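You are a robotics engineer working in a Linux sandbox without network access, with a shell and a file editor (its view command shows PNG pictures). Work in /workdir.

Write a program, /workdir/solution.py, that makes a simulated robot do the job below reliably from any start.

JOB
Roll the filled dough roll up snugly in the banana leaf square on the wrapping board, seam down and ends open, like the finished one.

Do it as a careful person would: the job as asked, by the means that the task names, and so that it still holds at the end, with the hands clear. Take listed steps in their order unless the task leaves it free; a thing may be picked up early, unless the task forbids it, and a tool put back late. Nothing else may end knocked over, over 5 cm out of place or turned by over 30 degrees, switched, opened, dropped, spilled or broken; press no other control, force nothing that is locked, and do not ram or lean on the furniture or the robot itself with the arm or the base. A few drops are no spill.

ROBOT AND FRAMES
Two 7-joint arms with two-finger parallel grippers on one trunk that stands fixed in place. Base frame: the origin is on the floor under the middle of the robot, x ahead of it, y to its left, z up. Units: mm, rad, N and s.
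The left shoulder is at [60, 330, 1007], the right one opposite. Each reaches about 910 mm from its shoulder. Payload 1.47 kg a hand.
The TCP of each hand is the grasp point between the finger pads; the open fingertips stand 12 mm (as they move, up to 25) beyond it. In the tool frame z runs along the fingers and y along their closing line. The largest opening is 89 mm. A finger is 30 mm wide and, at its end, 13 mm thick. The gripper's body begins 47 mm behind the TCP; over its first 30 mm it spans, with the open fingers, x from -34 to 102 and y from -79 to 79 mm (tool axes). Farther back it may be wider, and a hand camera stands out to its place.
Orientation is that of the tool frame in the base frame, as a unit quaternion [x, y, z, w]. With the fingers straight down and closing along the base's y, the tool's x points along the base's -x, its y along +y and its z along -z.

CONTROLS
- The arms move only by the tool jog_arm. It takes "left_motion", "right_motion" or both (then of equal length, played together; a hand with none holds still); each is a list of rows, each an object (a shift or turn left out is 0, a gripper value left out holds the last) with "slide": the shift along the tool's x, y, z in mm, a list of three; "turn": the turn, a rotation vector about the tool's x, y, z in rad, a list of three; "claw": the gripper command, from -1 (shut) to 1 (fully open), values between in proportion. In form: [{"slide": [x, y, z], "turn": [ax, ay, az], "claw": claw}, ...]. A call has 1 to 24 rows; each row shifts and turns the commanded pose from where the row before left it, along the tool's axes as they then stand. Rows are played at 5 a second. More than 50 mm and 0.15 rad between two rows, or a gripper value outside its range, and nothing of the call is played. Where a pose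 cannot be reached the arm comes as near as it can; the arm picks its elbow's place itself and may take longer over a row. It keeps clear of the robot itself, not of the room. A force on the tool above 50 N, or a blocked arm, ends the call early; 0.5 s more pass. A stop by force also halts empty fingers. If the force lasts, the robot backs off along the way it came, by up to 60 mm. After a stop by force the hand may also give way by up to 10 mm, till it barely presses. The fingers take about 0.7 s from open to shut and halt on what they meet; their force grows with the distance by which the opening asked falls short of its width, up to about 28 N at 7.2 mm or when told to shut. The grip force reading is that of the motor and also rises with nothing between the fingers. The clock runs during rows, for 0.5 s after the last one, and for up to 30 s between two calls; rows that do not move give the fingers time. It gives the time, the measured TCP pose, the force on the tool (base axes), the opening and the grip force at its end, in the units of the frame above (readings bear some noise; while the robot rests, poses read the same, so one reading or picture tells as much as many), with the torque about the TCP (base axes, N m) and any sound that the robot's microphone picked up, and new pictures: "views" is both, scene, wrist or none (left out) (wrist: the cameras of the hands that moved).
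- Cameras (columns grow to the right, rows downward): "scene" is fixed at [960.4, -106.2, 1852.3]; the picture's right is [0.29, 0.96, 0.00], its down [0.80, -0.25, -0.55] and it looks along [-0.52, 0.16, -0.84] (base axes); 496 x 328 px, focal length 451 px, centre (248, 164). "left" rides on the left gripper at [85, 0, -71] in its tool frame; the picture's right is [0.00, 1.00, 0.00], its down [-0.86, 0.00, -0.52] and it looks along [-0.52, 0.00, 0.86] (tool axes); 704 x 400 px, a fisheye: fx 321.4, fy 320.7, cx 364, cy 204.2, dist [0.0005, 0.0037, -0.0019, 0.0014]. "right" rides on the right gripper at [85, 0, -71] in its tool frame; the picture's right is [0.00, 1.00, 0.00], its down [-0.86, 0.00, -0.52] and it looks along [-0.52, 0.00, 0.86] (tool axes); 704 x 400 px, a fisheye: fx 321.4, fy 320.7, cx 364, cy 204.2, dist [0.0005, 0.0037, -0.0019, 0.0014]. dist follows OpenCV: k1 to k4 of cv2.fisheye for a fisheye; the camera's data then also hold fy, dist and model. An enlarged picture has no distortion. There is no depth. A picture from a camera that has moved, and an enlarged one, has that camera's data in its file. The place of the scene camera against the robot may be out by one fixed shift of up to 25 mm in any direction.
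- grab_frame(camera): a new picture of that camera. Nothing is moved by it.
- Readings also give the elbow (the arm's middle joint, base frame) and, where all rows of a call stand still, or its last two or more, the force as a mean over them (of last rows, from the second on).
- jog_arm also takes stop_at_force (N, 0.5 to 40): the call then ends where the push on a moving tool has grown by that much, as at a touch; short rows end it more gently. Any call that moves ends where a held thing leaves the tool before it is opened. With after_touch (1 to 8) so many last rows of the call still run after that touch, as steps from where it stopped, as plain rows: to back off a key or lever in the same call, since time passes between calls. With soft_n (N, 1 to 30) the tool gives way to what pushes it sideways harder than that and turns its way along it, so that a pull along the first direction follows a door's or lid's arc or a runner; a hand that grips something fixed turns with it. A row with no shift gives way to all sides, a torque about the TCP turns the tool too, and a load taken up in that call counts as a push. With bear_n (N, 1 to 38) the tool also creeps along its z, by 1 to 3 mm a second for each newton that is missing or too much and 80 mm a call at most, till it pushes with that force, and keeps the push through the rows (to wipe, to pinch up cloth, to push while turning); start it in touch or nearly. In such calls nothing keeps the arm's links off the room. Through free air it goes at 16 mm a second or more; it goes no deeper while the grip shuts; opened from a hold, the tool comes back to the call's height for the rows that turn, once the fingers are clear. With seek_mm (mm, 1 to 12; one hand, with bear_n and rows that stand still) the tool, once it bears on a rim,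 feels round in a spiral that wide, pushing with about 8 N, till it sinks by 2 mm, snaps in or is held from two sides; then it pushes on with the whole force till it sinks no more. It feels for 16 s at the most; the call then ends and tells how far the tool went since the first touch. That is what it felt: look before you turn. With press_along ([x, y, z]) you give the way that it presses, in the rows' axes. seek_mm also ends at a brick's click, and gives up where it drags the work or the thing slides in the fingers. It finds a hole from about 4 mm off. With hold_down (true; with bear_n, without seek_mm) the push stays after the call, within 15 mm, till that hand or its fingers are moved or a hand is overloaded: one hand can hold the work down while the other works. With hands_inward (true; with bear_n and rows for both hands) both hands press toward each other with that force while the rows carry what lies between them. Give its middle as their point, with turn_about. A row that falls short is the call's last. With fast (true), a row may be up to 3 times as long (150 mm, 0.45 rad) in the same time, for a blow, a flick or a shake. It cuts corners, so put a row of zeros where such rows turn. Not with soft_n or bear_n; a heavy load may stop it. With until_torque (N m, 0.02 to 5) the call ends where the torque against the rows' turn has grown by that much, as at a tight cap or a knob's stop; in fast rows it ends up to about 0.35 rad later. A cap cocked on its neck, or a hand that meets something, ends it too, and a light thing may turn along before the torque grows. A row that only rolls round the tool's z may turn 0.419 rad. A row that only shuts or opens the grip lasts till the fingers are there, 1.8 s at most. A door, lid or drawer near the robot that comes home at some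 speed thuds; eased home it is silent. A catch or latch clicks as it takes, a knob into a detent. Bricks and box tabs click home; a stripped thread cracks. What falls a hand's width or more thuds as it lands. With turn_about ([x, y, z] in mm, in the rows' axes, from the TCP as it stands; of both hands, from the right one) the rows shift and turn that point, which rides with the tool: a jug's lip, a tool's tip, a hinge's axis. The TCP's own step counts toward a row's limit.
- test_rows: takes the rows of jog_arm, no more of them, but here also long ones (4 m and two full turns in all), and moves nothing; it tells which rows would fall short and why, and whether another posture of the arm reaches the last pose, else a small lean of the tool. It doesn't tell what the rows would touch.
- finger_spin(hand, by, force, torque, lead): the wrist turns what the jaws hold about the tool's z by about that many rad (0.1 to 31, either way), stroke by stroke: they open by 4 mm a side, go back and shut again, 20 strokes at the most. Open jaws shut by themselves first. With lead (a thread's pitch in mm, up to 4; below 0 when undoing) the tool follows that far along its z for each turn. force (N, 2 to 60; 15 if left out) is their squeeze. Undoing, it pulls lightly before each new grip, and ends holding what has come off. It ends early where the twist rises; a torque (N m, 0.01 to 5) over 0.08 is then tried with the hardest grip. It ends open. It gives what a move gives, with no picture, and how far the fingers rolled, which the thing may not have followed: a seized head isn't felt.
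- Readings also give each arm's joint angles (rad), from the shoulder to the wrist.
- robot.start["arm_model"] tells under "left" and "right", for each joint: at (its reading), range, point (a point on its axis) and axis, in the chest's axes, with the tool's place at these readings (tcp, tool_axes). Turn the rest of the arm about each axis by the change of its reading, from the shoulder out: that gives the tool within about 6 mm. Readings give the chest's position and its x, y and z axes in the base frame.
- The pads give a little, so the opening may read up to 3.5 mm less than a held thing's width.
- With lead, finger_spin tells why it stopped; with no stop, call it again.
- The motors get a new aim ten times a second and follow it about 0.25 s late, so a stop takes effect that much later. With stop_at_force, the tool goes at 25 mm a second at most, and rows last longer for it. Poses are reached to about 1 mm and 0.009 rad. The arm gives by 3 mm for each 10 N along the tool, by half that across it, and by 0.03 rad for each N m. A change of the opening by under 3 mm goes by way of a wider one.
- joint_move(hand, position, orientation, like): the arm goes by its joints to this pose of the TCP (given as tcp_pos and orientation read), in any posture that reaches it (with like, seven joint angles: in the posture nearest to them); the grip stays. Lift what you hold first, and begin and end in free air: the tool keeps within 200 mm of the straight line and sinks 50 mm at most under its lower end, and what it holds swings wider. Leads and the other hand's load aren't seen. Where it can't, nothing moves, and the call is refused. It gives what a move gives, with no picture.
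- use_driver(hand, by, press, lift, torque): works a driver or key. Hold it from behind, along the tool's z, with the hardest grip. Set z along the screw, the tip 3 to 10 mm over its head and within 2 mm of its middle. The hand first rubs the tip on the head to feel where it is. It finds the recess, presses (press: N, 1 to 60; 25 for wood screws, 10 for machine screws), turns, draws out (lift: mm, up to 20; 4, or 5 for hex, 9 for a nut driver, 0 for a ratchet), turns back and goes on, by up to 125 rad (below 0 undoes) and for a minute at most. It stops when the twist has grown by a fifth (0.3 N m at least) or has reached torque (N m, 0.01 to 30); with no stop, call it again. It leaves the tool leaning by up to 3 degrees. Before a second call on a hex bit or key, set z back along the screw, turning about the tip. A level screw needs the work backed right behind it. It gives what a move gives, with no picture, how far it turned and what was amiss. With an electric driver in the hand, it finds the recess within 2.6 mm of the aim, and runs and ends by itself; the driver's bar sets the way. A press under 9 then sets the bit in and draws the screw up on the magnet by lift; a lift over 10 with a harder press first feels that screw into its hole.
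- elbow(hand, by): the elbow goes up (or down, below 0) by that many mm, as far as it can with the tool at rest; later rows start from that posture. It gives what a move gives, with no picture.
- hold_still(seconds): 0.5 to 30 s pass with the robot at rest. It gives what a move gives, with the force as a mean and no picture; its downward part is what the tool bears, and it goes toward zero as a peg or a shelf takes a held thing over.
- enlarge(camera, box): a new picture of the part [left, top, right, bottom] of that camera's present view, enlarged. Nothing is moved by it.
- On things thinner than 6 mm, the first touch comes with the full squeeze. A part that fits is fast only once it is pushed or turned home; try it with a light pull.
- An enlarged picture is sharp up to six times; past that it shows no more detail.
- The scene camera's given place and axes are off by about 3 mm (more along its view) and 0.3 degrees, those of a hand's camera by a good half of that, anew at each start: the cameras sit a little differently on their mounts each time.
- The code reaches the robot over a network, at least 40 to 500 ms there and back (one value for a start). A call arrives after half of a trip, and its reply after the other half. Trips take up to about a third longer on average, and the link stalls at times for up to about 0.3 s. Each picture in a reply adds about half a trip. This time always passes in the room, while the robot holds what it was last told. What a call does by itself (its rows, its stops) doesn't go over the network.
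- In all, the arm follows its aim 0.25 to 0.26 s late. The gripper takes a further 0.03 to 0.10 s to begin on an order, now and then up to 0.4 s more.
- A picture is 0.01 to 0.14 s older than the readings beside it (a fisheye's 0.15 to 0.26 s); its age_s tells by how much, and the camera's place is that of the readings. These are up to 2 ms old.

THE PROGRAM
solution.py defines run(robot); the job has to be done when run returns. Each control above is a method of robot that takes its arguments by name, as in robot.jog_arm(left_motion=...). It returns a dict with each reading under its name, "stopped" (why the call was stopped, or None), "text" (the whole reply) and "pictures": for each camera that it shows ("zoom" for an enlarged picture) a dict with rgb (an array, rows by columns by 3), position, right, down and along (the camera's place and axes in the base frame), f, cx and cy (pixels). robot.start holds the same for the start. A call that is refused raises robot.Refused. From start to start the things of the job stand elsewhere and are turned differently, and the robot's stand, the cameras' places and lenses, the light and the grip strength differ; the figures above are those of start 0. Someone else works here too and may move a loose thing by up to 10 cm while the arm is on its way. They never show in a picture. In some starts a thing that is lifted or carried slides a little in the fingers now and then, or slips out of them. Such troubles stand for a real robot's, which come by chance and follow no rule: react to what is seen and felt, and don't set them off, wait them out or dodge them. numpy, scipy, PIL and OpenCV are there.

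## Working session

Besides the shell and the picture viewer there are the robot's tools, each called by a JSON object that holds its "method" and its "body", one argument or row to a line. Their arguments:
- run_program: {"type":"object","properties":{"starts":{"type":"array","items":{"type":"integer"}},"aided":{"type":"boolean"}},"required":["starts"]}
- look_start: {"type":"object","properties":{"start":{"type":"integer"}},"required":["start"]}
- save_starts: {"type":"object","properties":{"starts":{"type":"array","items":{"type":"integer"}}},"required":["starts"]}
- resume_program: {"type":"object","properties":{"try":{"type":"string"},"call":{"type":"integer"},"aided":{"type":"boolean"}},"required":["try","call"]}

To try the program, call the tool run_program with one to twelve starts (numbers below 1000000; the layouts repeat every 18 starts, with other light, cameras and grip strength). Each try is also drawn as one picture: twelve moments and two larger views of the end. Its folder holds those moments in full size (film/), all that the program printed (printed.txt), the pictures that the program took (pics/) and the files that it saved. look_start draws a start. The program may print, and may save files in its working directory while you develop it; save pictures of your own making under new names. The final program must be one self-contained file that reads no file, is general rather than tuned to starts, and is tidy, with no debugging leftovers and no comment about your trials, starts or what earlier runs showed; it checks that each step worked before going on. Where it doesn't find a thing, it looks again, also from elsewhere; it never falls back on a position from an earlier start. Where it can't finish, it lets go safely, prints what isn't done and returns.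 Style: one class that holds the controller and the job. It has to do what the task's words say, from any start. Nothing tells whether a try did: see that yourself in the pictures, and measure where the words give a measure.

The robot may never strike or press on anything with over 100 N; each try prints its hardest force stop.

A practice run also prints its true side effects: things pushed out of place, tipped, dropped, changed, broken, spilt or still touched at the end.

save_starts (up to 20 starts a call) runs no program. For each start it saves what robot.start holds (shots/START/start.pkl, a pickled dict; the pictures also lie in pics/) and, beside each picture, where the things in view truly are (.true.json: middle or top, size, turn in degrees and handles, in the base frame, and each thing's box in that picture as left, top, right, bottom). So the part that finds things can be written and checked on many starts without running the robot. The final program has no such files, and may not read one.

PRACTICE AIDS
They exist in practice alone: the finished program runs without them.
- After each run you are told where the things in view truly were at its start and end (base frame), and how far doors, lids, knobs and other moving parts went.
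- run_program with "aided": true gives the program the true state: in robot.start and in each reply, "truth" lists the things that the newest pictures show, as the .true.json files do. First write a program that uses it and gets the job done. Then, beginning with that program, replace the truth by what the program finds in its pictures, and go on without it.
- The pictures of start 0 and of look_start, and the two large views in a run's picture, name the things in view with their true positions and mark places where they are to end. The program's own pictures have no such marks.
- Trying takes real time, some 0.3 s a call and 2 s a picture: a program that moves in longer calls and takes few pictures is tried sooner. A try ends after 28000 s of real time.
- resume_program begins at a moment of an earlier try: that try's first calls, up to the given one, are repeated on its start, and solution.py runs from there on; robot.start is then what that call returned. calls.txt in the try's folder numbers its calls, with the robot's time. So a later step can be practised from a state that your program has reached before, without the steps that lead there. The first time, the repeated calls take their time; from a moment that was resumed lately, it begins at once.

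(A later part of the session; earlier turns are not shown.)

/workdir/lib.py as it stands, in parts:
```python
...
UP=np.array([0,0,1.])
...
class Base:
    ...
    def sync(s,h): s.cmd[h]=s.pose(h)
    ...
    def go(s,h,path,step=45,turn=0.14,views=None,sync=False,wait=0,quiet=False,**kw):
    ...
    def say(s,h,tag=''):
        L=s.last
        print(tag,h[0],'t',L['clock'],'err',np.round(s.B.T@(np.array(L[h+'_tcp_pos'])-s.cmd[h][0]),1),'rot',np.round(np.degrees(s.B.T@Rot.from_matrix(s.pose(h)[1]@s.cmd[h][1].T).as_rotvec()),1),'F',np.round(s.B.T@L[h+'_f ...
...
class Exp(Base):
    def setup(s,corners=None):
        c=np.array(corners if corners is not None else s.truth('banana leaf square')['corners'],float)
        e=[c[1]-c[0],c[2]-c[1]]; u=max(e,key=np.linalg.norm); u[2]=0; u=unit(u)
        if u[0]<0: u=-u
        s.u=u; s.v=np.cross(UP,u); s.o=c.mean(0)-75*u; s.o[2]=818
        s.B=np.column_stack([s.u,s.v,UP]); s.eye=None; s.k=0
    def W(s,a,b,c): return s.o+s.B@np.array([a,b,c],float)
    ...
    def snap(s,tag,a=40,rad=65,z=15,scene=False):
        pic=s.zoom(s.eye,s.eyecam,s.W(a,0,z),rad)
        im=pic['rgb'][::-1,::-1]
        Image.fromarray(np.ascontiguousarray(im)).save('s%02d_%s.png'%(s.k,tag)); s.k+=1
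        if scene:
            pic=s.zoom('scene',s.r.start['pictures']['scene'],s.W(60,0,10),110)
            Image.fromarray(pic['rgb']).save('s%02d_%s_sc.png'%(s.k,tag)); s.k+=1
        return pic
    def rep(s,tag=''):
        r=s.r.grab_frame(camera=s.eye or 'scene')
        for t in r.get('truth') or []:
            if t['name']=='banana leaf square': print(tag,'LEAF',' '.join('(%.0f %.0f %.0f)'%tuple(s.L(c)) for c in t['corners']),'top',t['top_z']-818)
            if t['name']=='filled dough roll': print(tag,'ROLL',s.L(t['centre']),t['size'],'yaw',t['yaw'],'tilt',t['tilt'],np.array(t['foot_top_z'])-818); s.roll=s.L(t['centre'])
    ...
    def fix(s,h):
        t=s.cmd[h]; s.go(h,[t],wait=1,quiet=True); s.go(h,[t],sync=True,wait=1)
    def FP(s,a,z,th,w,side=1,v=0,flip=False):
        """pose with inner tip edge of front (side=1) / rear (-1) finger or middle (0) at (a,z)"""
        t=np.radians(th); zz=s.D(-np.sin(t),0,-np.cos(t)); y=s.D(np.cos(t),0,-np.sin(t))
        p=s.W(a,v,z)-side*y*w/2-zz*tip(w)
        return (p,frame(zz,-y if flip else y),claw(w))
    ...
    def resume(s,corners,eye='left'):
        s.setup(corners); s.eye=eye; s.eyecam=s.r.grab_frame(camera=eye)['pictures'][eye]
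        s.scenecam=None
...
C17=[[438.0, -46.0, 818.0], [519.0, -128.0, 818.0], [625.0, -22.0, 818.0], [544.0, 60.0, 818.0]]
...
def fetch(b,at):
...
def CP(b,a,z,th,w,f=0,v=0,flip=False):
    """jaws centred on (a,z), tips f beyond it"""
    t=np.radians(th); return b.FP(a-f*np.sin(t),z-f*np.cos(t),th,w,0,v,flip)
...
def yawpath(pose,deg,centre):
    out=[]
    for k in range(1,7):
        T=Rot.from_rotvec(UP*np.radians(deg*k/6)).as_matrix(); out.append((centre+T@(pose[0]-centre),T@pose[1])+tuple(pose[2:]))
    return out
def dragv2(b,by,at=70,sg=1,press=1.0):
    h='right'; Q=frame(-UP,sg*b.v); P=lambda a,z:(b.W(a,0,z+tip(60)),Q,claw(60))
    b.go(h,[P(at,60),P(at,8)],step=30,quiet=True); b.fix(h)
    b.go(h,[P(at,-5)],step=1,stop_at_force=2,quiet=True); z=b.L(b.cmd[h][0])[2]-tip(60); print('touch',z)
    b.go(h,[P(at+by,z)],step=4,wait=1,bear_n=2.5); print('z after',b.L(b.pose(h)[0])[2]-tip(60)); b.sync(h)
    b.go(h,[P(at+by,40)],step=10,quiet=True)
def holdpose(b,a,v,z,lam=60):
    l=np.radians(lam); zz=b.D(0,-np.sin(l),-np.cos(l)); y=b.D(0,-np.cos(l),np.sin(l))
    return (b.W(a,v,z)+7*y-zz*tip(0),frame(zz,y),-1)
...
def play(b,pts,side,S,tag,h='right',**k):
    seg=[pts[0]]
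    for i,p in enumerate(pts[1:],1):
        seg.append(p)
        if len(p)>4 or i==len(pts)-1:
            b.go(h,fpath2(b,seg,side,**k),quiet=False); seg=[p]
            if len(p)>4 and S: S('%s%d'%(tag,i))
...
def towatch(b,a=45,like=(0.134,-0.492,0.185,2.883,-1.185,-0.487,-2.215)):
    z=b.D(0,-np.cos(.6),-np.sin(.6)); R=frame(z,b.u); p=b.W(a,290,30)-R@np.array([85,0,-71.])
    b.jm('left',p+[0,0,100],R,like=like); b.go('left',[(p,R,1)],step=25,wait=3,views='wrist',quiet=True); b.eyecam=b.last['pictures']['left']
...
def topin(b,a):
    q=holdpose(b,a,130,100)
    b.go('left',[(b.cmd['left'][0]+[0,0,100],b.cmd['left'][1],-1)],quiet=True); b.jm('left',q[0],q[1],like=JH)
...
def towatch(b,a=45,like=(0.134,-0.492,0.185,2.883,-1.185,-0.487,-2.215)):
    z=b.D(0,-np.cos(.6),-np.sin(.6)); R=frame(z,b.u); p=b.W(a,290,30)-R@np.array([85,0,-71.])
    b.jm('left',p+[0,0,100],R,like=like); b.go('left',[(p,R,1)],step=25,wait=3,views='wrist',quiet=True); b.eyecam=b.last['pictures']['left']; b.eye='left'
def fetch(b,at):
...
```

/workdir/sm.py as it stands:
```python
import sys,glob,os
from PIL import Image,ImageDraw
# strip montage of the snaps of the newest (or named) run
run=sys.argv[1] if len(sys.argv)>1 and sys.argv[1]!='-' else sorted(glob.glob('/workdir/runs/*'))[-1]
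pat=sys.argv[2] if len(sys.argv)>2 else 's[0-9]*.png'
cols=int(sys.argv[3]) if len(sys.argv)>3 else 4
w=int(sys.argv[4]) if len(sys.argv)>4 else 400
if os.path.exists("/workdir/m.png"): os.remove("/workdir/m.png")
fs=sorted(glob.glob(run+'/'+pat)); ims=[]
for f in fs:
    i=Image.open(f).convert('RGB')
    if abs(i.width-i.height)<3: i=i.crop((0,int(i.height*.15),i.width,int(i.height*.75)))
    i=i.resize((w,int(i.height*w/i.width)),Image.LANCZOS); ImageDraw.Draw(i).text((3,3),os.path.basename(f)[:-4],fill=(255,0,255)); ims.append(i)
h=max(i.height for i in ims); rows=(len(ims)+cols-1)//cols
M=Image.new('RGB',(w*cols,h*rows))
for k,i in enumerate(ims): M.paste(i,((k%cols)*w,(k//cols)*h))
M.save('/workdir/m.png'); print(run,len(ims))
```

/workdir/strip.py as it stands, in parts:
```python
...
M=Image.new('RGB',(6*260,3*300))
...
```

View /workdir/m.png

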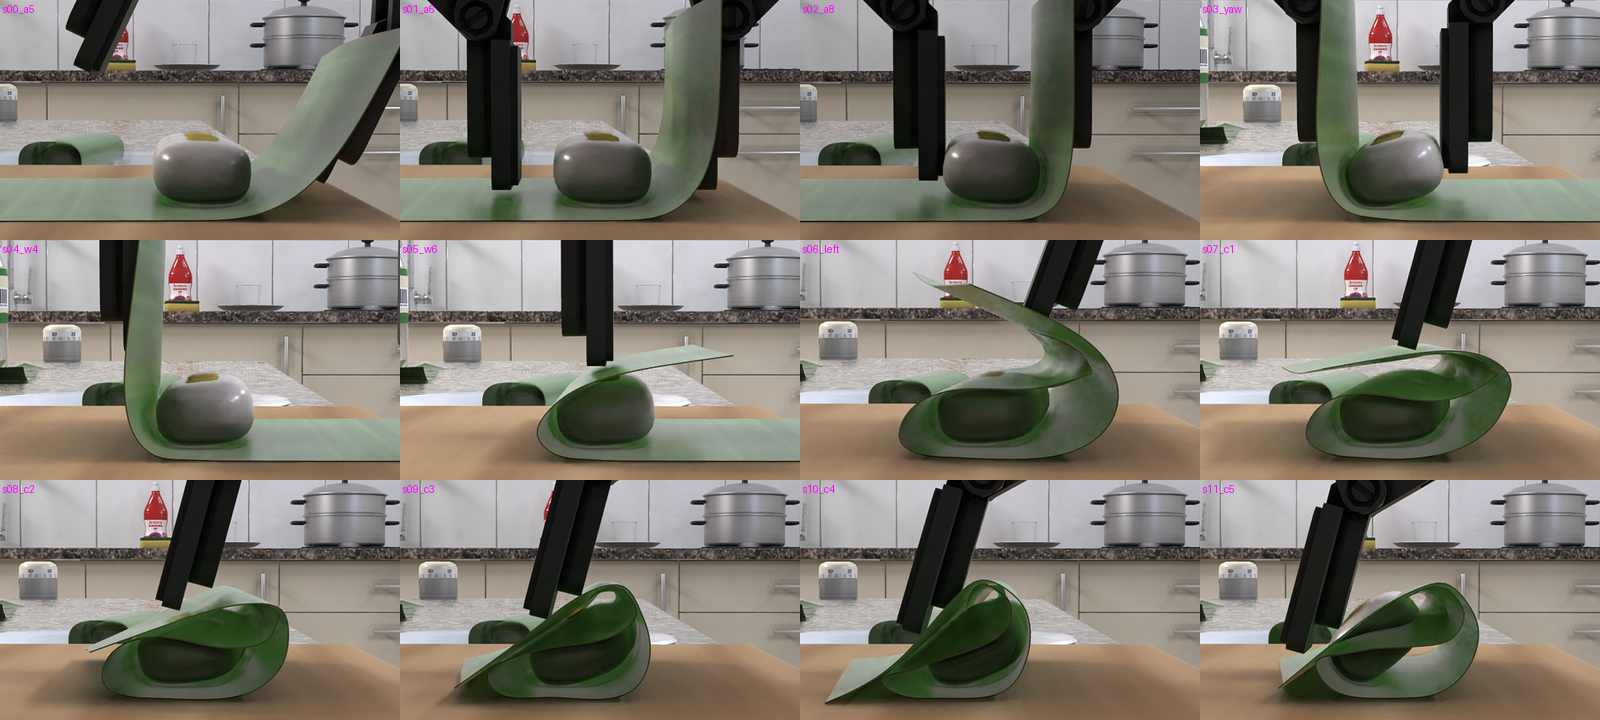

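```bash
cd /workdir && ls runs/026_start17/*.png runs/027_start17/*.png; python3 - <<'EOF'
import glob
from PIL import Image,ImageDraw
fs=sorted(glob.glob('/workdir/runs/026_start17/s[0-9]*.png'))[-6:]+[f for f in sorted(glob.glob('/workdir/runs/027_start17/s[0-9]*.png')) if any(k in f for k in('clamp','set','open','_end.','t3','t2'))]
w=530; ims=[]
for f in fs:
    i=Image.open(f).convert('RGB')
    if abs(i.width-i.height)<3: i=i.crop((0,int(i.height*.15),i.width,int(i.height*.75)))
    i=i.resize((w,int(i.height*w/i.width)),Image.LANCZOS); ImageDraw.Draw(i).text((3,3),f[14:],fill=(255,0,255)); ims.append(i)
h=320; cols=3; M=Image.new('RGB',(w*cols,h*((len(ims)+2)//3)))
for k,i in enumerate(ims): M.paste(i,((k%cols)*w,(k//cols)*h))
M.save('/workdir/m.png')
EOF
cat e10.py e11.py e12.py | cut -c1-220 | head -70
```

```text
runs/026_start17/film.png
runs/026_start17/s00_b5_sc.png
runs/026_start17/s01_b5_l.png
runs/026_start17/s02_b7_sc.png
runs/026_start17/s03_b7_l.png
runs/026_start17/s04_left.png
runs/026_start17/s05_c1.png
runs/026_start17/s06_c2.png
runs/026_start17/s07_c3.png
runs/027_start17/film.png
runs/027_start17/s00_pinned_sc.png
runs/027_start17/s01_pinned_l.png
runs/027_start17/s02_clamp.png
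runs/027_start17/s03_up.png
runs/027_start17/s04_back.png
runs/027_start17/s05_low.png
runs/027_start17/s06_t1.png
runs/027_start17/s07_t2.png
runs/027_start17/s08_t3.png
runs/027_start17/s09_set.png
runs/027_start17/s10_open.png
runs/027_start17/s11_end.png
runs/027_start17/s12_end_sc.png
runs/027_start17/s13_end_l.png
def run(robot):
    b=Exp(robot); b.resume(C17); h='right'
    def S(t): b.snap(t,a=30,rad=45); b.rep()
    S('clamp'); c=30
    pts=[(c,9,0,24,4),(c,9,0,30,4,1),(c,9.5,-15,30,2),(c,10,-28,30,-1,1),(c,10,-28,25,-1,1),(c,10.5,-28,21,-1,1),(c,11,-28,17,-1,1),(c+2,14,0,17,-1,1),(c+4,16,30,17,-1,1)]
    run_c(b,pts,S,'q')
def run(robot):
    b=Exp(robot); b.resume(C17); h='right'
    def S(t): b.snap(t,a=-15,rad=55); b.rep()
    c=-13.2
    b.go(h,[b.FP(c-85,70,-20,0),b.FP(c-85,10,-50,0),b.FP(c-80,-8,-50,0),b.FP(c-50,-8,-50,0)],step=20); b.fix(h)
    pts=[(c-50,-8,-50,0),(c-46,6,-50,0,1),(c-38,18,-55,0,1),(c-26,25,-60,12,1),(c-12,24,-65,26,1),(c-2,22,-68,26),(c+2,19,-68,26,1)]
    run_pts(b,pts,1,S,'w')
def run(robot):
    b=Exp(robot); b.resume(C17); h='right'
    def S(t,a=-5,rad=55,z=15): b.snap(t,a=a,rad=rad,z=z); b.rep()
    c=-13.2
    b.cmd[h]=b.FP(c+2,19,-68,26)[:2]
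    pts=[(c+2,19,-68,26),(c+4.5,18,-68,26,1),(c+4.5,18,-68,20,1),(c+4.5,18,-68,16,1),(c+4.5,30,-68,16,1)]
    run_pts(b,pts,1,S,'c',res=1.5)
    pts=[(c-2,21,-68,16,0),(10,25,-30,16,0,1),(30,25,0,16,0,1)]
    b.go(h,cpath(b,[p[:5] for p in pts[:2]])); S('t1',10,65,25)
    b.go(h,cpath(b,[p[:5] for p in pts[1:]])); S('t2',30,65,25)
    P=CP(b,30,25,0,16); b.go(h,yawpath(P,-180,b.W(30,0,0)),turn=.1,step=10); S('y',20,65,25)
    for i,(p,q) in enumerate([((30,25,0,16,0),(30,22,-30,16,0)),((30,22,-30,16,0),(30,20,-60,16,0)),((30,20,-60,16,0),(30,14,-60,16,0))]):
        b.go(h,cpath(b,[p,q],flip=True)); S('p%d'%i,20,65,15)
```

View /workdir/m.png

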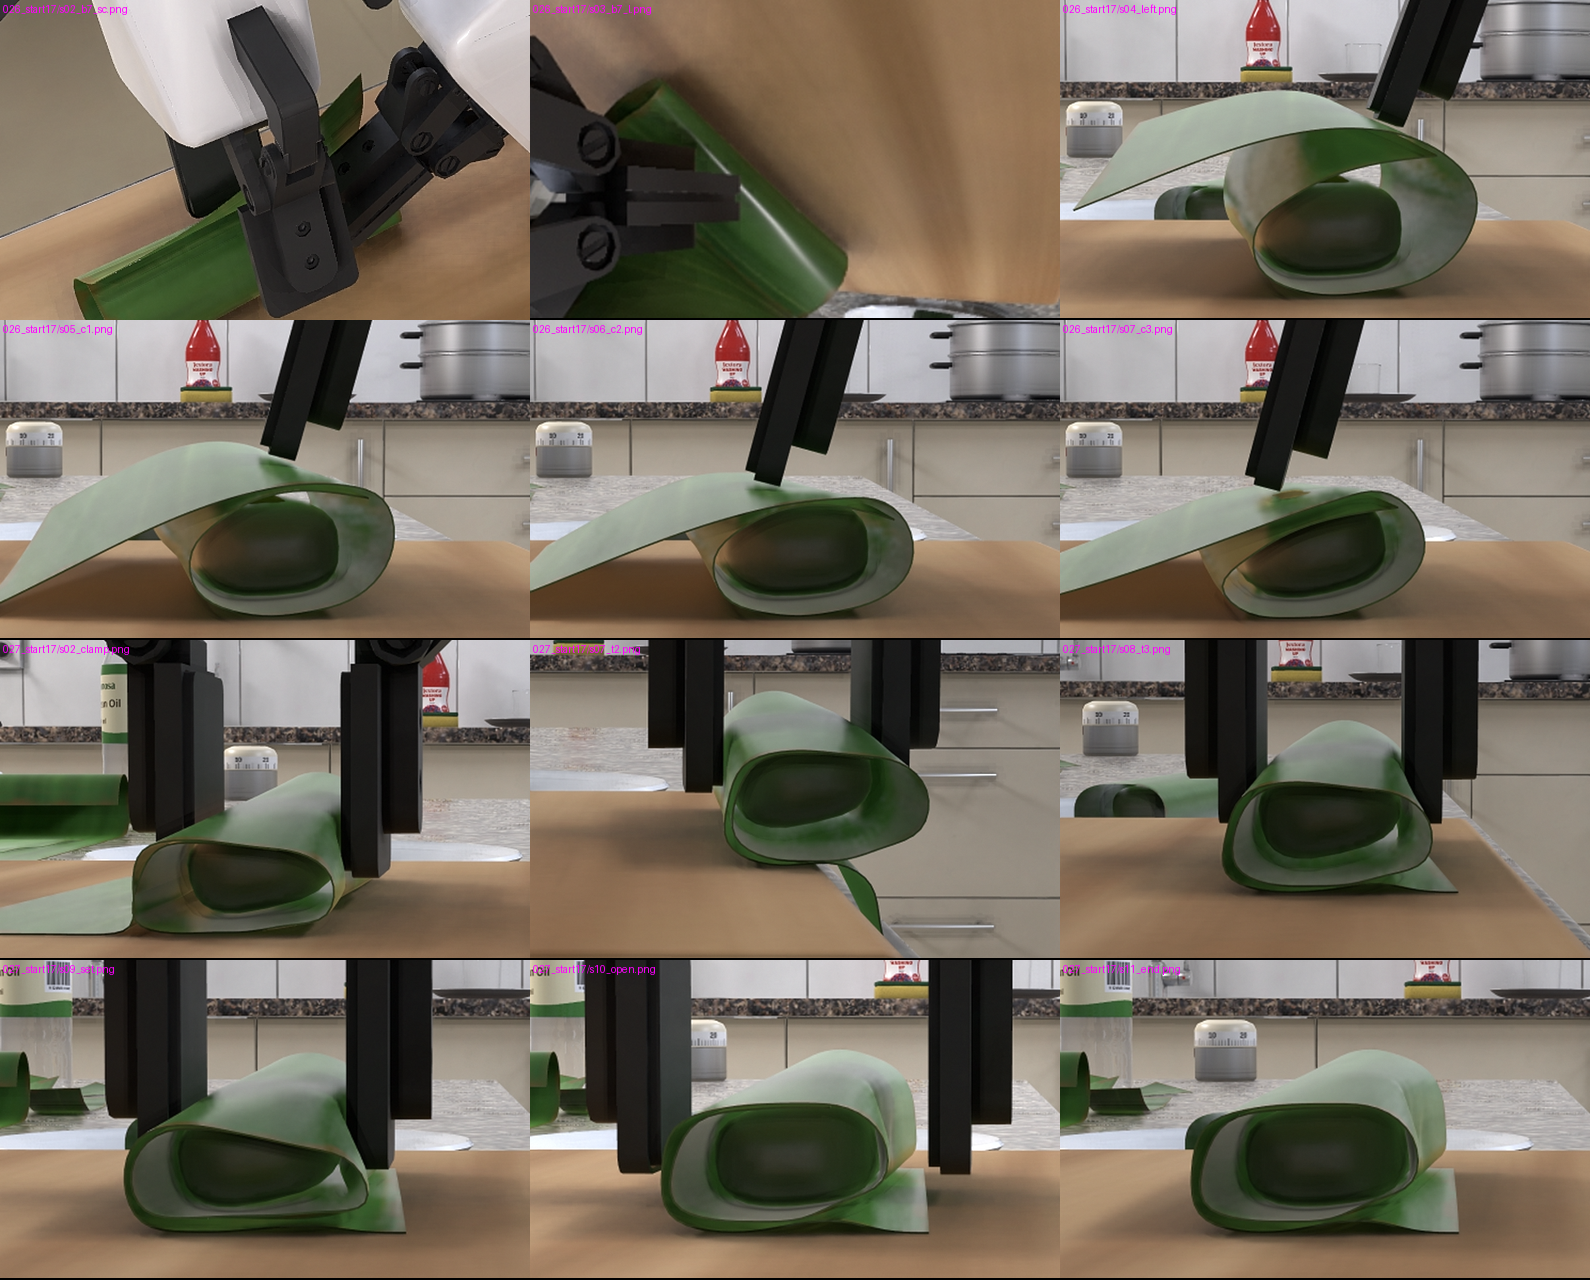

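```bash
cd /workdir && for r in 023 024 026 027; do echo == $r; grep -E "LEAF|ROLL" runs/${r}_start17/printed.txt | cut -c1-110; done; cat e18.py; python3 - <<'EOF'
import json,glob
t=json.load(open(sorted(glob.glob('/workdir/shots/17/pics/*scene*.true.json')+glob.glob('/workdir/shots/17/*scene*.true.json'))[0]))
print(json.dumps(t)[:2500])
EOF
```

```text
== 023
 LEAF (-36 57 -1) (-36 -58 -1) (114 -58 0) (114 58 0) top 0.0
 ROLL [24.4  1.1  9. ] [72.0, 26.0, 17.0] yaw -44.0 tilt 6 [-1. 18.]
 LEAF (-36 57 1) (-36 -58 1) (114 -58 0) (114 58 0) top 2.0
 ROLL [24.4  1.1  9. ] [72.0, 26.0, 17.0] yaw -44.0 tilt 6 [-1. 18.]
 LEAF (-31 58 23) (-30 -58 22) (114 -58 0) (114 58 0) top 24.0
 ROLL [24.4  1.1  9. ] [72.0, 26.0, 17.0] yaw -44.0 tilt 6 [-1. 18.]
 LEAF (8 58 19) (9 -57 21) (114 -58 0) (114 58 0) top 52.0
 ROLL [25.9  1.1  9. ] [72.0, 26.0, 17.0] yaw -44.0 tilt 0 [ 0. 17.]
 LEAF (13 58 9) (14 -57 10) (114 -58 0) (114 58 0) top 41.0
 ROLL [26.6  0.4  9. ] [72.0, 26.0, 17.0] yaw -44.0 tilt 6 [-1. 19.]
 LEAF (12 58 8) (12 -58 9) (114 -58 0) (114 57 0) top 28.0
 ROLL [25.9  1.1  9. ] [72.0, 26.0, 17.0] yaw -44.0 tilt 5 [-1. 18.]
 LEAF (-1 58 44) (0 -57 46) (114 -58 0) (114 57 0) top 46.0
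 ROLL [24.4  1.1  9. ] [72.0, 26.0, 17.0] yaw -44.0 tilt 5 [-1. 18.]
 LEAF (-1 58 43) (0 -57 45) (114 -58 0) (115 58 0) top 45.0
 ROLL [24.4  1.1  9. ] [72.0, 26.0, 17.0] yaw -44.0 tilt 5 [-1. 18.]
 LEAF (14 58 12) (14 -58 6) (116 -60 0) (118 56 0) top 42.0
 ROLL [27.3  1.1  9. ] [72.0, 26.0, 17.0] yaw -45.0 tilt 7 [-2. 19.]
 LEAF (-37 51 -1) (-36 -64 -1) (66 -63 6) (66 52 8) top 43.0
 ROLL [51.3 -4.6  9. ] [72.0, 26.0, 17.0] yaw 134.0 tilt 12 [-2. 20.]
== 024
 LEAF (-42 53 -4) (-43 -62 -4) (67 -64 46) (66 52 25) top 50.0
 ROLL [52.  -3.9 13. ] [72.0, 26.0, 17.0] yaw 135.0 tilt 21 [ 0. 25.]
 LEAF (-42 53 -4) (-43 -62 -4) (68 -62 12) (67 53 14) top 45.0
 ROLL [54.1 -3.2  9. ] [72.0, 26.0, 17.0] yaw 137.0 tilt 2 [ 0. 18.]
 LEAF (-42 53 -4) (-43 -62 -4) (65 -62 8) (63 53 11) top 30.0
 ROLL [51.3 -3.2  9. ] [72.0, 26.0, 17.0] yaw 137.0 tilt 12 [-2. 20.]
hold LEAF (-42 53 -4) (-43 -62 -4) (65 -62 9) (66 53 9) top 28.0
hold ROLL [51.3 -3.2  9. ] yaw 137.0 tilt 11
free LEAF (-42 53 -4) (-43 -62 -4) (65 -62 9) (66 53 8) top 34.0
free ROLL [51.3 -3.2  9. ] yaw 137.0 tilt 12
b3 LEAF (-31 52 40) (-32 -63 36) (66 -62 9) (66 53 9) top 41.0
b3 ROLL [52.7 -3.2  9. ] yaw 137.0 tilt 12
b5 LEAF (16 53 81) (12 -61 81) (70 -61 12) (67 53 6) top 81.0
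b5 ROLL [54.1 -3.2  9. ] yaw 138.0 tilt 1
 LEAF (24 53 84) (8 -61 78) (100 -60 27) (95 55 29) top 84.0
 ROLL [55.6 -3.2  9. ] [72.0, 26.0, 17.0] yaw 138.0 tilt 3 [-1. 18.]
 LEAF (39 53 12) (41 -63 12) (109 -61 17) (109 54 20) top 26.0
 ROLL [55.6 -3.2  9. ] [72.0, 26.0, 17.0] yaw 138.0 tilt 3 [-1. 18.]
 LEAF (39 53 12) (43 -63 6) (115 -58 4) (109 56 6) top 18.0
 ROLL [55.6 -3.2  9. ] [72.0, 26.0, 17.0] yaw 138.0 tilt 3 [-1. 18.]
 LEAF (38 53 11) (40 -63 9) (110 -62 6) (110 53 7) top 18.0
 ROLL [55.6 -3.2  9. ] [72.0, 26.0, 17.0] yaw 138.0 tilt 3 [-1. 18.]
 LEAF (38 53 12) (40 -63 10) (109 -62 10) (108 53 12) top 23.0
 ROLL [55.6 -3.2  9. ] [72.0, 26.0, 17.0] yaw 138.0 tilt 3 [-1. 18.]
 LEAF (39 53 8) (39 -61 9) (102 -64 1) (107 51 1) top 22.0
 ROLL [52.7 -3.2  9. ] [72.0, 26.0, 17.0] yaw 136.0 tilt 10 [-2. 19.]
 LEAF (40 53 7) (39 -61 8) (104 -63 0) (106 52 1) top 22.0
 ROLL [52.7 -3.2  9. ] [72.0, 26.0, 17.0] yaw 135.0 tilt 7 [-1. 19.]
== 026
 LEAF (-43 51 -4) (-41 -63 -3) (66 -62 9) (66 53 7) top 36.0
b5 LEAF (5 46 79) (2 -68 70) (74 -60 6) (63 55 6) top 79.0
b5 ROLL [54.1 -3.2  9. ] yaw 143.0 tilt 1
b7 LEAF (30 51 17) (40 -64 12) (84 -63 62) (63 54 5) top 79.0
 LEAF (30 51 16) (40 -64 13) (96 -63 27) (92 51 14) top 34.0
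 ROLL [54.8 -2.5  9. ] [72.0, 26.0, 17.0] yaw 143.0 tilt 1 [ 0. 17.]
 LEAF (33 51 13) (41 -64 13) (102 -65 11) (99 50 0) top 27.0
 ROLL [55.6 -3.2  9. ] [72.0, 26.0, 17.0] yaw 143.0 tilt 3 [ 0. 18.]
 LEAF (35 51 13) (42 -63 8) (109 -61 3) (104 54 0) top 20.0
 ROLL [55.6 -3.2  9. ] [72.0, 26.0, 17.0] yaw 143.0 tilt 3 [-1. 18.]
 LEAF (38 51 10) (45 -63 12) (116 -60 0) (111 55 0) top 20.0
 ROLL [57.7 -2.5  9. ] [72.0, 26.0, 17.0] yaw 143.0 tilt 12 [-2. 20.]
== 027
pinned LEAF (39 53 12) (44 -63 14) (111 -63 3) (112 52 0) top 24.0
 LEAF (39 -60 8) (102 -63 0) (109 51 0) (39 54 10) top 25.0
 ROLL [56.3 -2.5 10. ] [72.0, 26.0, 17.0] yaw 135.0 tilt 13 [-2. 22.]
 LEAF (5 -61 38) (46 -64 4) (55 50 0) (5 53 40) top 55.0
 ROLL [19.5 -2.5 41. ] [72.0, 26.0, 17.0] yaw 135.0 tilt 13 [28. 53.]
 LEAF (-70 -61 38) (-29 -65 4) (-21 49 -1) (-70 53 40) top 55.0
 ROLL [-54.8  -3.2  40. ] [72.0, 26.0, 17.0] yaw 135.0 tilt 13 [28. 52.]
 LEAF (-71 54 13) (-71 -60 11) (-17 -63 -14) (-17 51 -18) top 28.0
 ROLL [-55.5  -2.5  13. ] [72.0, 26.0, 17.0] yaw 135.0 tilt 13 [ 1. 26.]
 LEAF (-46 53 12) (-46 -61 10) (-17 -64 -18) (-15 52 10) top 28.0
 ROLL [-30.7  -3.2  13. ] [72.0, 26.0, 17.0] yaw 135.0 tilt 13 [ 1. 25.]
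 LEAF (-31 53 12) (-31 -62 10) (-0 -63 12) (0 52 10) top 28.0
 ROLL [-15.9  -3.9  13. ] [72.0, 26.0, 17.0] yaw 135.0 tilt 13 [ 1. 25.]
 LEAF (-2 51 0) (2 -65 0) (34 -62 11) (34 52 10) top 27.0
 ROLL [18.8 -3.2 12. ] [72.0, 26.0, 17.0] yaw 135.0 tilt 13 [ 0. 24.]
 LEAF (19 51 0) (24 -64 0) (57 -63 9) (58 53 8) top 25.0
 ROLL [42.8 -3.2 10. ] [72.0, 26.0, 17.0] yaw 135.0 tilt 13 [-2. 22.]
 LEAF (20 51 0) (24 -64 0) (57 -63 9) (58 53 9) top 25.0
 ROLL [42.1 -2.5  9. ] [72.0, 26.0, 17.0] yaw 135.0 tilt 4 [ 0. 19.]
 LEAF (20 51 0) (24 -64 0) (57 -63 9) (58 53 9) top 25.0
 ROLL [42.1 -2.5  9. ] [72.0, 26.0, 17.0] yaw 135.0 tilt 4 [ 0. 19.]
end LEAF (20 51 0) (24 -64 0) (57 -63 9) (58 53 9) top 25.0
end ROLL [42.1 -2.5  9. ] yaw 135.0 tilt 4
def run(robot):
    b=Exp(robot); b.resume(C17); h='right'; c=52.5; F=dict(flip=True)
    def S(t,a=c,rad=50,z=18): b.snap(t,a=a,rad=rad,z=z); b.rep()
    M=lambda t: multi(b,t)
    b.cmd[h]=b.FP(52-4,19.5,0,70,1,**F)[:2]
    q=holdpose(b,c+12,130,100); JH=(0.2,-0.06,0.22,2.918,-0.457,-0.787,1.728)
    def pin(a,v,z):
        b.go('left',[holdpose(b,a,v,38)],step=15,quiet=True); b.fix('left'); b.go('left',[holdpose(b,a,v,z)],step=4,wait=1)
    b.jm('left',q[0],q[1],like=JH); pin(c+11,26,17.5)
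    b.go(h,[b.FP(c-4,60,0,70,1,**F)],step=10,quiet=True); b.rep()
    b.go(h,[b.FP(-52,60,-20,80,-1,**F),b.FP(-50,10,-55,80,-1,**F),b.FP(-48,-8.5,-55,80,-1,**F)],step=20,quiet=True); b.fix(h)
    pts=[(-48,-8.5,-55,80),(-23,-8.5,-55,80),(-21,3,-55,80),(c-47,8,-55,80),(c-37,21,-45,80),(c-24,29,-30,80,1),(c-14,30,-20,80),(c-7,28,-20,80,1)]
    play(b,pts,-1,M,'b',v=-4,**F)
    b.go('left',[holdpose(b,c+20,32,22),holdpose(b,c+40,90,45)],step=8,quiet=True); b.go('left',[q],step=20,quiet=True)
    towatch(b,c); S('left')
    pts=[(c-7,28,-20,80),(c+2,25,-15,80,1),(c+10,20.5,-15,80,1),(c+16,17,-15,80,1)]
    play(b,pts,-1,S,'c',v=-4,**F)
{"time_s": 0.0, "things": [{"name": "banana leaf square", "centre": [532.0, -34.0, 818.0], "corners": [[438.0, -46.0, 818.0], [519.0, -128.0, 818.0], [625.0, -22.0, 818.0], [544.0, 60.0, 818.0]], "top_z": 818.0, "box": [104, 256, 220, 328]}, {"name": "filled dough roll", "centre": [369.0, 200.0, 813.0], "size": [72.0, 26.0, 17.0], "yaw": -43.0, "tilt": 3, "foot_top_z": [804.0, 823.0], "box": [312, 240, 349, 266]}, {"name": "wrapping board", "centre": [534.0, -32.0, 809.0], "size": [260.0, 190.0, 18.0], "yaw": -45.0, "tilt": 0, "foot_top_z": [800.0, 818.0], "box": [53, 236, 271, 328]}, {"name": "blue saucer", "centre": [369.0, 200.0, 808.0], "size": [156.0, 156.0, 15.0], "yaw": 137.0, "tilt": 0, "foot_top_z": [800.0, 815.0], "box": [283, 223, 379, 290]}, {"name": "finished leaf roll", "centre": [710.0, -202.0, 815.0], "size": [115.0, 30.0, 19.0], "yaw": -53.0, "tilt": 0, "foot_top_z": [805.0, 825.0]}, {"name": "white saucer", "centre": [711.0, -202.0, 808.0], "size": [156.0, 156.0, 15.0], "yaw": 135.0, "tilt": 0, "foot_top_z": [800.0, 815.0]}, {"name": "starch tub lid", "centre": [622.0, 198.0, 897.0], "size": [101.0, 101.0, 12.0], "yaw": 135.0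, "tilt": 0, "foot_top_z": [891.0, 903.0], "box": [283, 315, 350, 328]}, {"name": "starch tub", "centre": [622.0, 198.0, 850.0], "size": [92.0, 90.0, 100.0], "yaw": 135.0, "tilt": 0, "foot_top_z": [800.0, 900.0]}, {"name": "steel mixing bowl", "centre": [544.0, 403.0, 845.0], "size": [200.0, 197.0, 90.0], "yaw": 135.0, "tilt": 0, "foot_top_z": [800.0, 890.0], "box": [413, 273, 496, 328]}]}
```

```bash
cd /workdir && cut -c1-110 runs/029_start17/calls.txt | sed -n 20,62p
cat > e21.py <<'EOF'
def run(robot):
    b=Exp(robot); b.resume(C17); h='right'; F=dict(flip=True); c=46
    def S(t,a=c,rad=55,z=18): b.snap(t,a=a,rad=rad,z=z); b.rep()
    b.cmd[h]=b.FP(47-5,19.5,0,70,1,**F)[:2]
    pts=[(c-4,19.5,0,70),(c-4,30,0,70,1),(c-14,30,0,70,1),(c-22,24,-5,70,1),(c-25,14,-10,70,1),(c-23,7,-15,70,1),(c-21,4,-20,70,1),(c-24,14,-10,70,1),(c-20,22,0,70,1),(c-14,30,0,70,1),(c-4,45,0,70,1),(c+20,70,0,70,1)]
    play(b,pts,1,S,'t',**F)
    b.r.hold_still(seconds=10); S('wait',c+10,65,25)
EOF
cat lib.py e21.py > solution.py
```

```text
20 33.4 s jog_arm
21 34.7 s jog_arm
22 39.1 s joint_move
23 42.3 s jog_arm
24 42.4 s grab_frame
25 45.7 s jog_arm
26 46.7 s jog_arm
27 47.6 s jog_arm
28 53.5 s jog_arm
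29 54.7 s jog_arm
30 54.7 s enlarge
31 55.2 s grab_frame
32 57.0 s jog_arm
33 57.0 s enlarge
34 57.6 s grab_frame
35 59.6 s jog_arm
36 59.6 s enlarge
37 60.1 s grab_frame
38 61.5 s jog_arm
39 64.7 s jog_arm
40 65.6 s jog_arm
41 65.7 s enlarge
42 66.2 s grab_frame
43 70.0 s jog_arm
44 70.1 s enlarge
45 70.5 s grab_frame
46 72.5 s jog_arm
47 72.6 s enlarge
48 73.0 s grab_frame
49 74.2 s jog_arm
50 79.0 s joint_move
51 81.3 s jog_arm
52 82.3 s jog_arm
53 83.2 s jog_arm
54 85.2 s jog_arm
55 86.8 s jog_arm
56 86.8 s grab_frame
57 89.4 s jog_arm
58 90.3 s jog_arm
59 91.3 s jog_arm
60 96.7 s jog_arm
61 100.6 s jog_arm
62 100.7 s grab_frame
```

{"method": "resume_program", "body": {
  "try": "029_start17",
  "call": 48,
  "aided": true
}}

```text
start 17: the program ran to its end; ended at 107 s after 37 calls; force stops 0; side effects: none; picture: runs/030_start17/film.png
truly, at the start (base frame, mm): banana leaf square middle [532.0, -34.0, 818.0]; filled dough roll middle [369.0, 200.0, 813.0], turned -43.0 degrees; wrapping board middle [534.0, -32.0, 809.0], turned -45.0 degrees; blue saucer middle [369.0, 200.0, 808.0], turned 137.0 degrees; finished leaf roll middle [710.0, -202.0, 815.0], turned -53.0 degrees; white saucer middle [711.0, -202.0, 808.0], turned 135.0 degrees; starch tub lid middle [622.0, 198.0, 897.0], turned 135.0 degrees; starch tub middle [622.0, 198.0, 850.0], turned 135.0 degrees; steel mixing bowl middle [544.0, 403.0, 845.0], turned 135.0 degrees
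truly, at the end (base frame, mm): banana leaf square middle [508.0, -64.0, 821.0]; filled dough roll middle [514.0, -50.0, 827.0], turned 136.0 degrees; wrapping board middle [534.0, -32.0, 809.0], turned -45.0 degrees; blue saucer middle [369.0, 199.0, 808.0], turned 138.0 degrees; finished leaf roll middle [710.0, -202.0, 815.0], turned -53.0 degrees; white saucer middle [711.0, -202.0, 808.0], turned 135.0 degrees; starch tub lid middle [622.0, 198.0, 897.0], turned 135.0 degrees; starch tub middle [622.0, 198.0, 850.0], turned 135.0 degrees; steel mixing bowl middle [544.0, 403.0, 845.0], turned 135.0 degrees; bean tub lid middle [718.0, 315.0, 897.0], turned 135.0 degrees; bean tub middle [718.0, 315.0, 850.0], turned 135.0 degrees
 r t 74.6 err [ 0.6 -1.2 -0.3] rot [-0.1 -0.   0.3] F [0.5 0.4 0.6] w 70.1 g 0.1
 LEAF (-47 41 -4) (-31 -73 -1) (65 -59 8) (58 56 8) top 45.0
 ROLL [47.1 -0.4  9. ] [72.0, 26.0, 17.0] yaw 137.0 tilt 5 [-1. 19.]
 r t 76.6 err [ 0.4  0.1 -0.3] rot [-0.1 -0.   0.3] F [-0.1 -0.3  0. ] w 70.1 g 0.1
 LEAF (-47 41 -4) (-31 -73 -1) (63 -59 9) (58 56 8) top 39.0
 ROLL [46.4  0.4  9. ] [72.0, 26.0, 17.0] yaw 137.0 tilt 5 [-1. 19.]
 r t 78.6 err [-0.2 -0.9  0.1] rot [-0.1  0.1  0.2] F [ 1.2  0.9 -0.5] w 70.1 g 0.1
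 LEAF (-47 41 -4) (-31 -73 -1) (65 -59 7) (58 56 9) top 26.0
 ROLL [47.1 -0.4  9. ] [72.0, 26.0, 17.0] yaw 137.0 tilt 4 [-1. 18.]
 r t 80.6 err [ 1.1 -0.4 -0.9] rot [-0.2  0.2  0.2] F [-0.1  0.   0. ] w 70.1 g 0.0
 LEAF (-47 41 -4) (-31 -73 -1) (65 -59 7) (60 56 8) top 19.0
 ROLL [47.8  0.4  9. ] [72.0, 26.0, 17.0] yaw 137.0 tilt 1 [ 0. 18.]
 r t 82.3 err [ 1.1 -0.2  0.1] rot [0.1 0.1 0.3] F [-0.2  0.4  0.6] w 70.1 g 0.0
 LEAF (-46 42 -4) (-31 -72 -1) (65 -59 8) (61 56 9) top 19.0
 ROLL [47.8  0.4  9. ] [72.0, 26.0, 17.0] yaw 136.0 tilt 4 [-1. 19.]
 r t 83.8 err [ 1.8 -0.4 -0.5] rot [-0.1  0.3  0.4] F [-0.1  0.2  0. ] w 70.1 g 0.1
 LEAF (-43 44 -2) (-29 -71 0) (67 -58 8) (63 57 9) top 19.0
 ROLL [50.6  0.4  9. ] [72.0, 26.0, 17.0] yaw 137.0 tilt 6 [-1. 19.]
 r t 85.8 err [ 1.4 -0.5 -1.1] rot [ 0.  -0.   0.3] F [ 0.4  0.7 -0.7] w 70.1 g 0.0
 LEAF (-43 44 -2) (-29 -71 0) (68 -58 7) (64 56 8) top 19.0
 ROLL [51.3  1.1  9. ] [72.0, 26.0, 17.0] yaw 136.0 tilt 1 [ 0. 18.]
 r t 87.4 err [ 2.  -0.3 -0.5] rot [-0.   0.1  0.3] F [ 0.1 -0.1 -0.3] w 70.1 g 0.0
 LEAF (-43 44 -2) (-29 -71 0) (70 -58 12) (65 57 7) top 24.0
 ROLL [51.3  1.1  9. ] [72.0, 26.0, 17.0] yaw 136.0 tilt 2 [ 0. 18.]
 r t 89.4 err [ 1.6  0.  -1.2] rot [-0.   0.1  0.3] F [ 0.2 -0.2  0.1] w 70.1 g 0.1
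 LEAF (-43 44 -2) (-29 -71 0) (71 -58 10) (66 57 7) top 31.0
 ROLL [51.3  1.1  9. ] [72.0, 26.0, 17.0] yaw 136.0 tilt 2 [ 0. 18.]
 r t 92.1 err [ 1.1 -0.3 -0.3] rot [-0.   0.1  0.3] F [-0.2 -0.1 -0.1] w 70.1 g 0.1
 LEAF (-43 44 -2) (-29 -71 0) (70 -58 11) (65 57 14) top 47.0
 ROLL [51.3  1.1  9. ] [72.0, 26.0, 17.0] yaw 136.0 tilt 1 [ 0. 18.]
 r t 95.7 err [ 0.6  0.1 -0. ] rot [-0.   0.1  0.3] F [-0.4  0.1  0.6] w 70.1 g 0.1
 LEAF (-43 44 -2) (-29 -71 0) (116 -53 19) (103 61 14) top 19.0
 ROLL [51.3  1.1  9. ] [72.0, 26.0, 17.0] yaw 136.0 tilt 2 [ 0. 18.]
 LEAF (-43 44 -2) (-29 -71 0) (116 -53 19) (103 61 14) top 19.0
 ROLL [51.3  1.1  9. ] [72.0, 26.0, 17.0] yaw 136.0 tilt 2 [ 0. 18.]
```

```bash
cd /workdir && python3 sm.py - 's[0-9]*.png' 4 400
```

```text
/workdir/runs/030_start17 12
```

View /workdir/m.png

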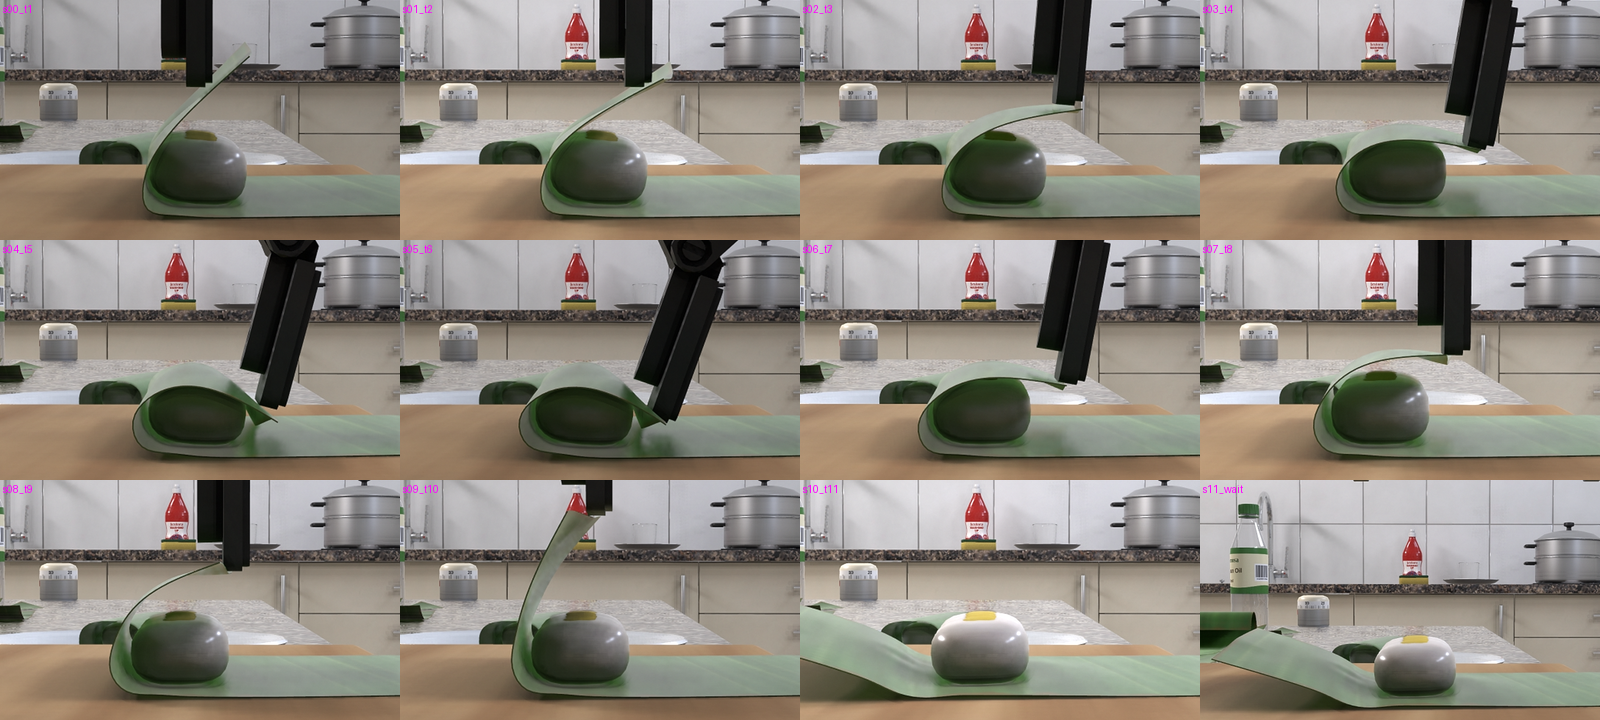

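```bash
cd /workdir && cat >> lib.py <<'EOF'
def softpin(b,a,v,n=1.0,z=20):
    b.go('left',[holdpose(b,a,v,38)],step=15,quiet=True); b.fix('left'); b.go('left',[holdpose(b,a,v,z)],step=5,wait=1)
    R=b.cmd['left'][1]
    b.last=b.r.jog_arm(left_motion=[{'slide':[0,0,0]}]*10,bear_n=n,hold_down=True,press_along=[float(x) for x in R.T@-UP])
    b.say('left','PIN'); print([l for l in b.last['text'].split('\n') if not l.startswith(('left','right','chest'))]); b.sync('left')
EOF
cat > e22.py <<'EOF'
def run(robot):
    b=Exp(robot); b.setup(C17); h='right'; F=dict(flip=True)
    def S(t,a=None,rad=55,z=18): b.snap(t,a=c if a is None else a,rad=rad,z=z); b.rep(t)
    b.go('left',[(np.array([330,520,1150.]),b.cmd['left'][1])],quiet=True)
    dragv2(b,-35,at=90,sg=-1)
    c=25
    fetch(b,c); towatch(b,40); b.rep(); c=b.roll[0]
    b.go(h,[b.FP(-52,60,-20,70,-1),b.FP(-50,10,-55,70,-1),b.FP(-48,-8.5,-55,70,-1)],step=20,quiet=True); b.fix(h)
    pts=[(-48,-8.5,-55,70),(-23,-8.5,-55,70),(-21,3,-55,70),(c-35,9,-55,70),(c-28,8,-25,60),(c-24,2.5,0,46),(c-13.5,3.5,0,27),(c-11,3.5,0,22,1)]
    play(b,pts,-1,S,'a')
    c2=52; w=22; cy=30
    b.go(h,[CP(b,c,6,0,w),CP(b,cy,6,0,w)],step=8,quiet=True)
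    b.go(h,yawpath(CP(b,cy,6,0,w),-180,b.W(cy,0,0)),turn=.27,step=10,quiet=True); b.rep('turned')
    b.go(h,[CP(b,c2,6,0,w,**F)],step=6,quiet=True)
    b.go(h,[CP(b,c2,3.5,0,w,**F)],wait=1); c=c2; S('yaw')
    play(b,[(c+11,3.5,0,w),(c+15,4.5,0,40),(c+16,6,0,70),(c+17,19,0,70),(c+12,23,0,70),(c+2,21.5,0,70),(c-5,20,0,70,1)],1,S,'w',**F)
    c0=c; c=b.roll[0]
    topin(b,c+12); softpin(b,c+13,19); b.rep('pin')
    b.go(h,[b.FP(c0-5,60,0,70,1,**F)],step=10,quiet=True); b.rep('free')
    b.go(h,[b.FP(-52,60,-20,80,-1,**F),b.FP(-50,10,-55,80,-1,**F),b.FP(-48,-8.5,-55,80,-1,**F)],step=20,quiet=True); b.fix(h)
    pts=[(-48,-8.5,-55,80),(-23,-8.5,-55,80),(-21,3,-55,80),(c-57,8,-55,80),(c-45,28,-45,80),(c-28,37,-30,80),(c-14,38,-20,80),(c-6,35,-20,80,1)]
    play(b,pts,-1,lambda t:b.rep(t),'b',**F)
    b.go('left',[holdpose(b,c+20,24,26),holdpose(b,c+40,90,45)],step=8,quiet=True); b.go('left',[holdpose(b,c+12,130,100)],step=20,quiet=True)
    towatch(b,c); S('left')
    pts=[(c-6,35,-20,80),(c+2,32,-15,80,1),(c+8,28,-15,80,1),(c+14,23,-15,80,1),(c+19,20,-15,80,1),(c+24,18,-15,80,1),(c+28,16,-15,80,1)]
    play(b,pts,-1,S,'c',**F)
EOF
cat lib.py e22.py > solution.py
```

```text
(no output)
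```

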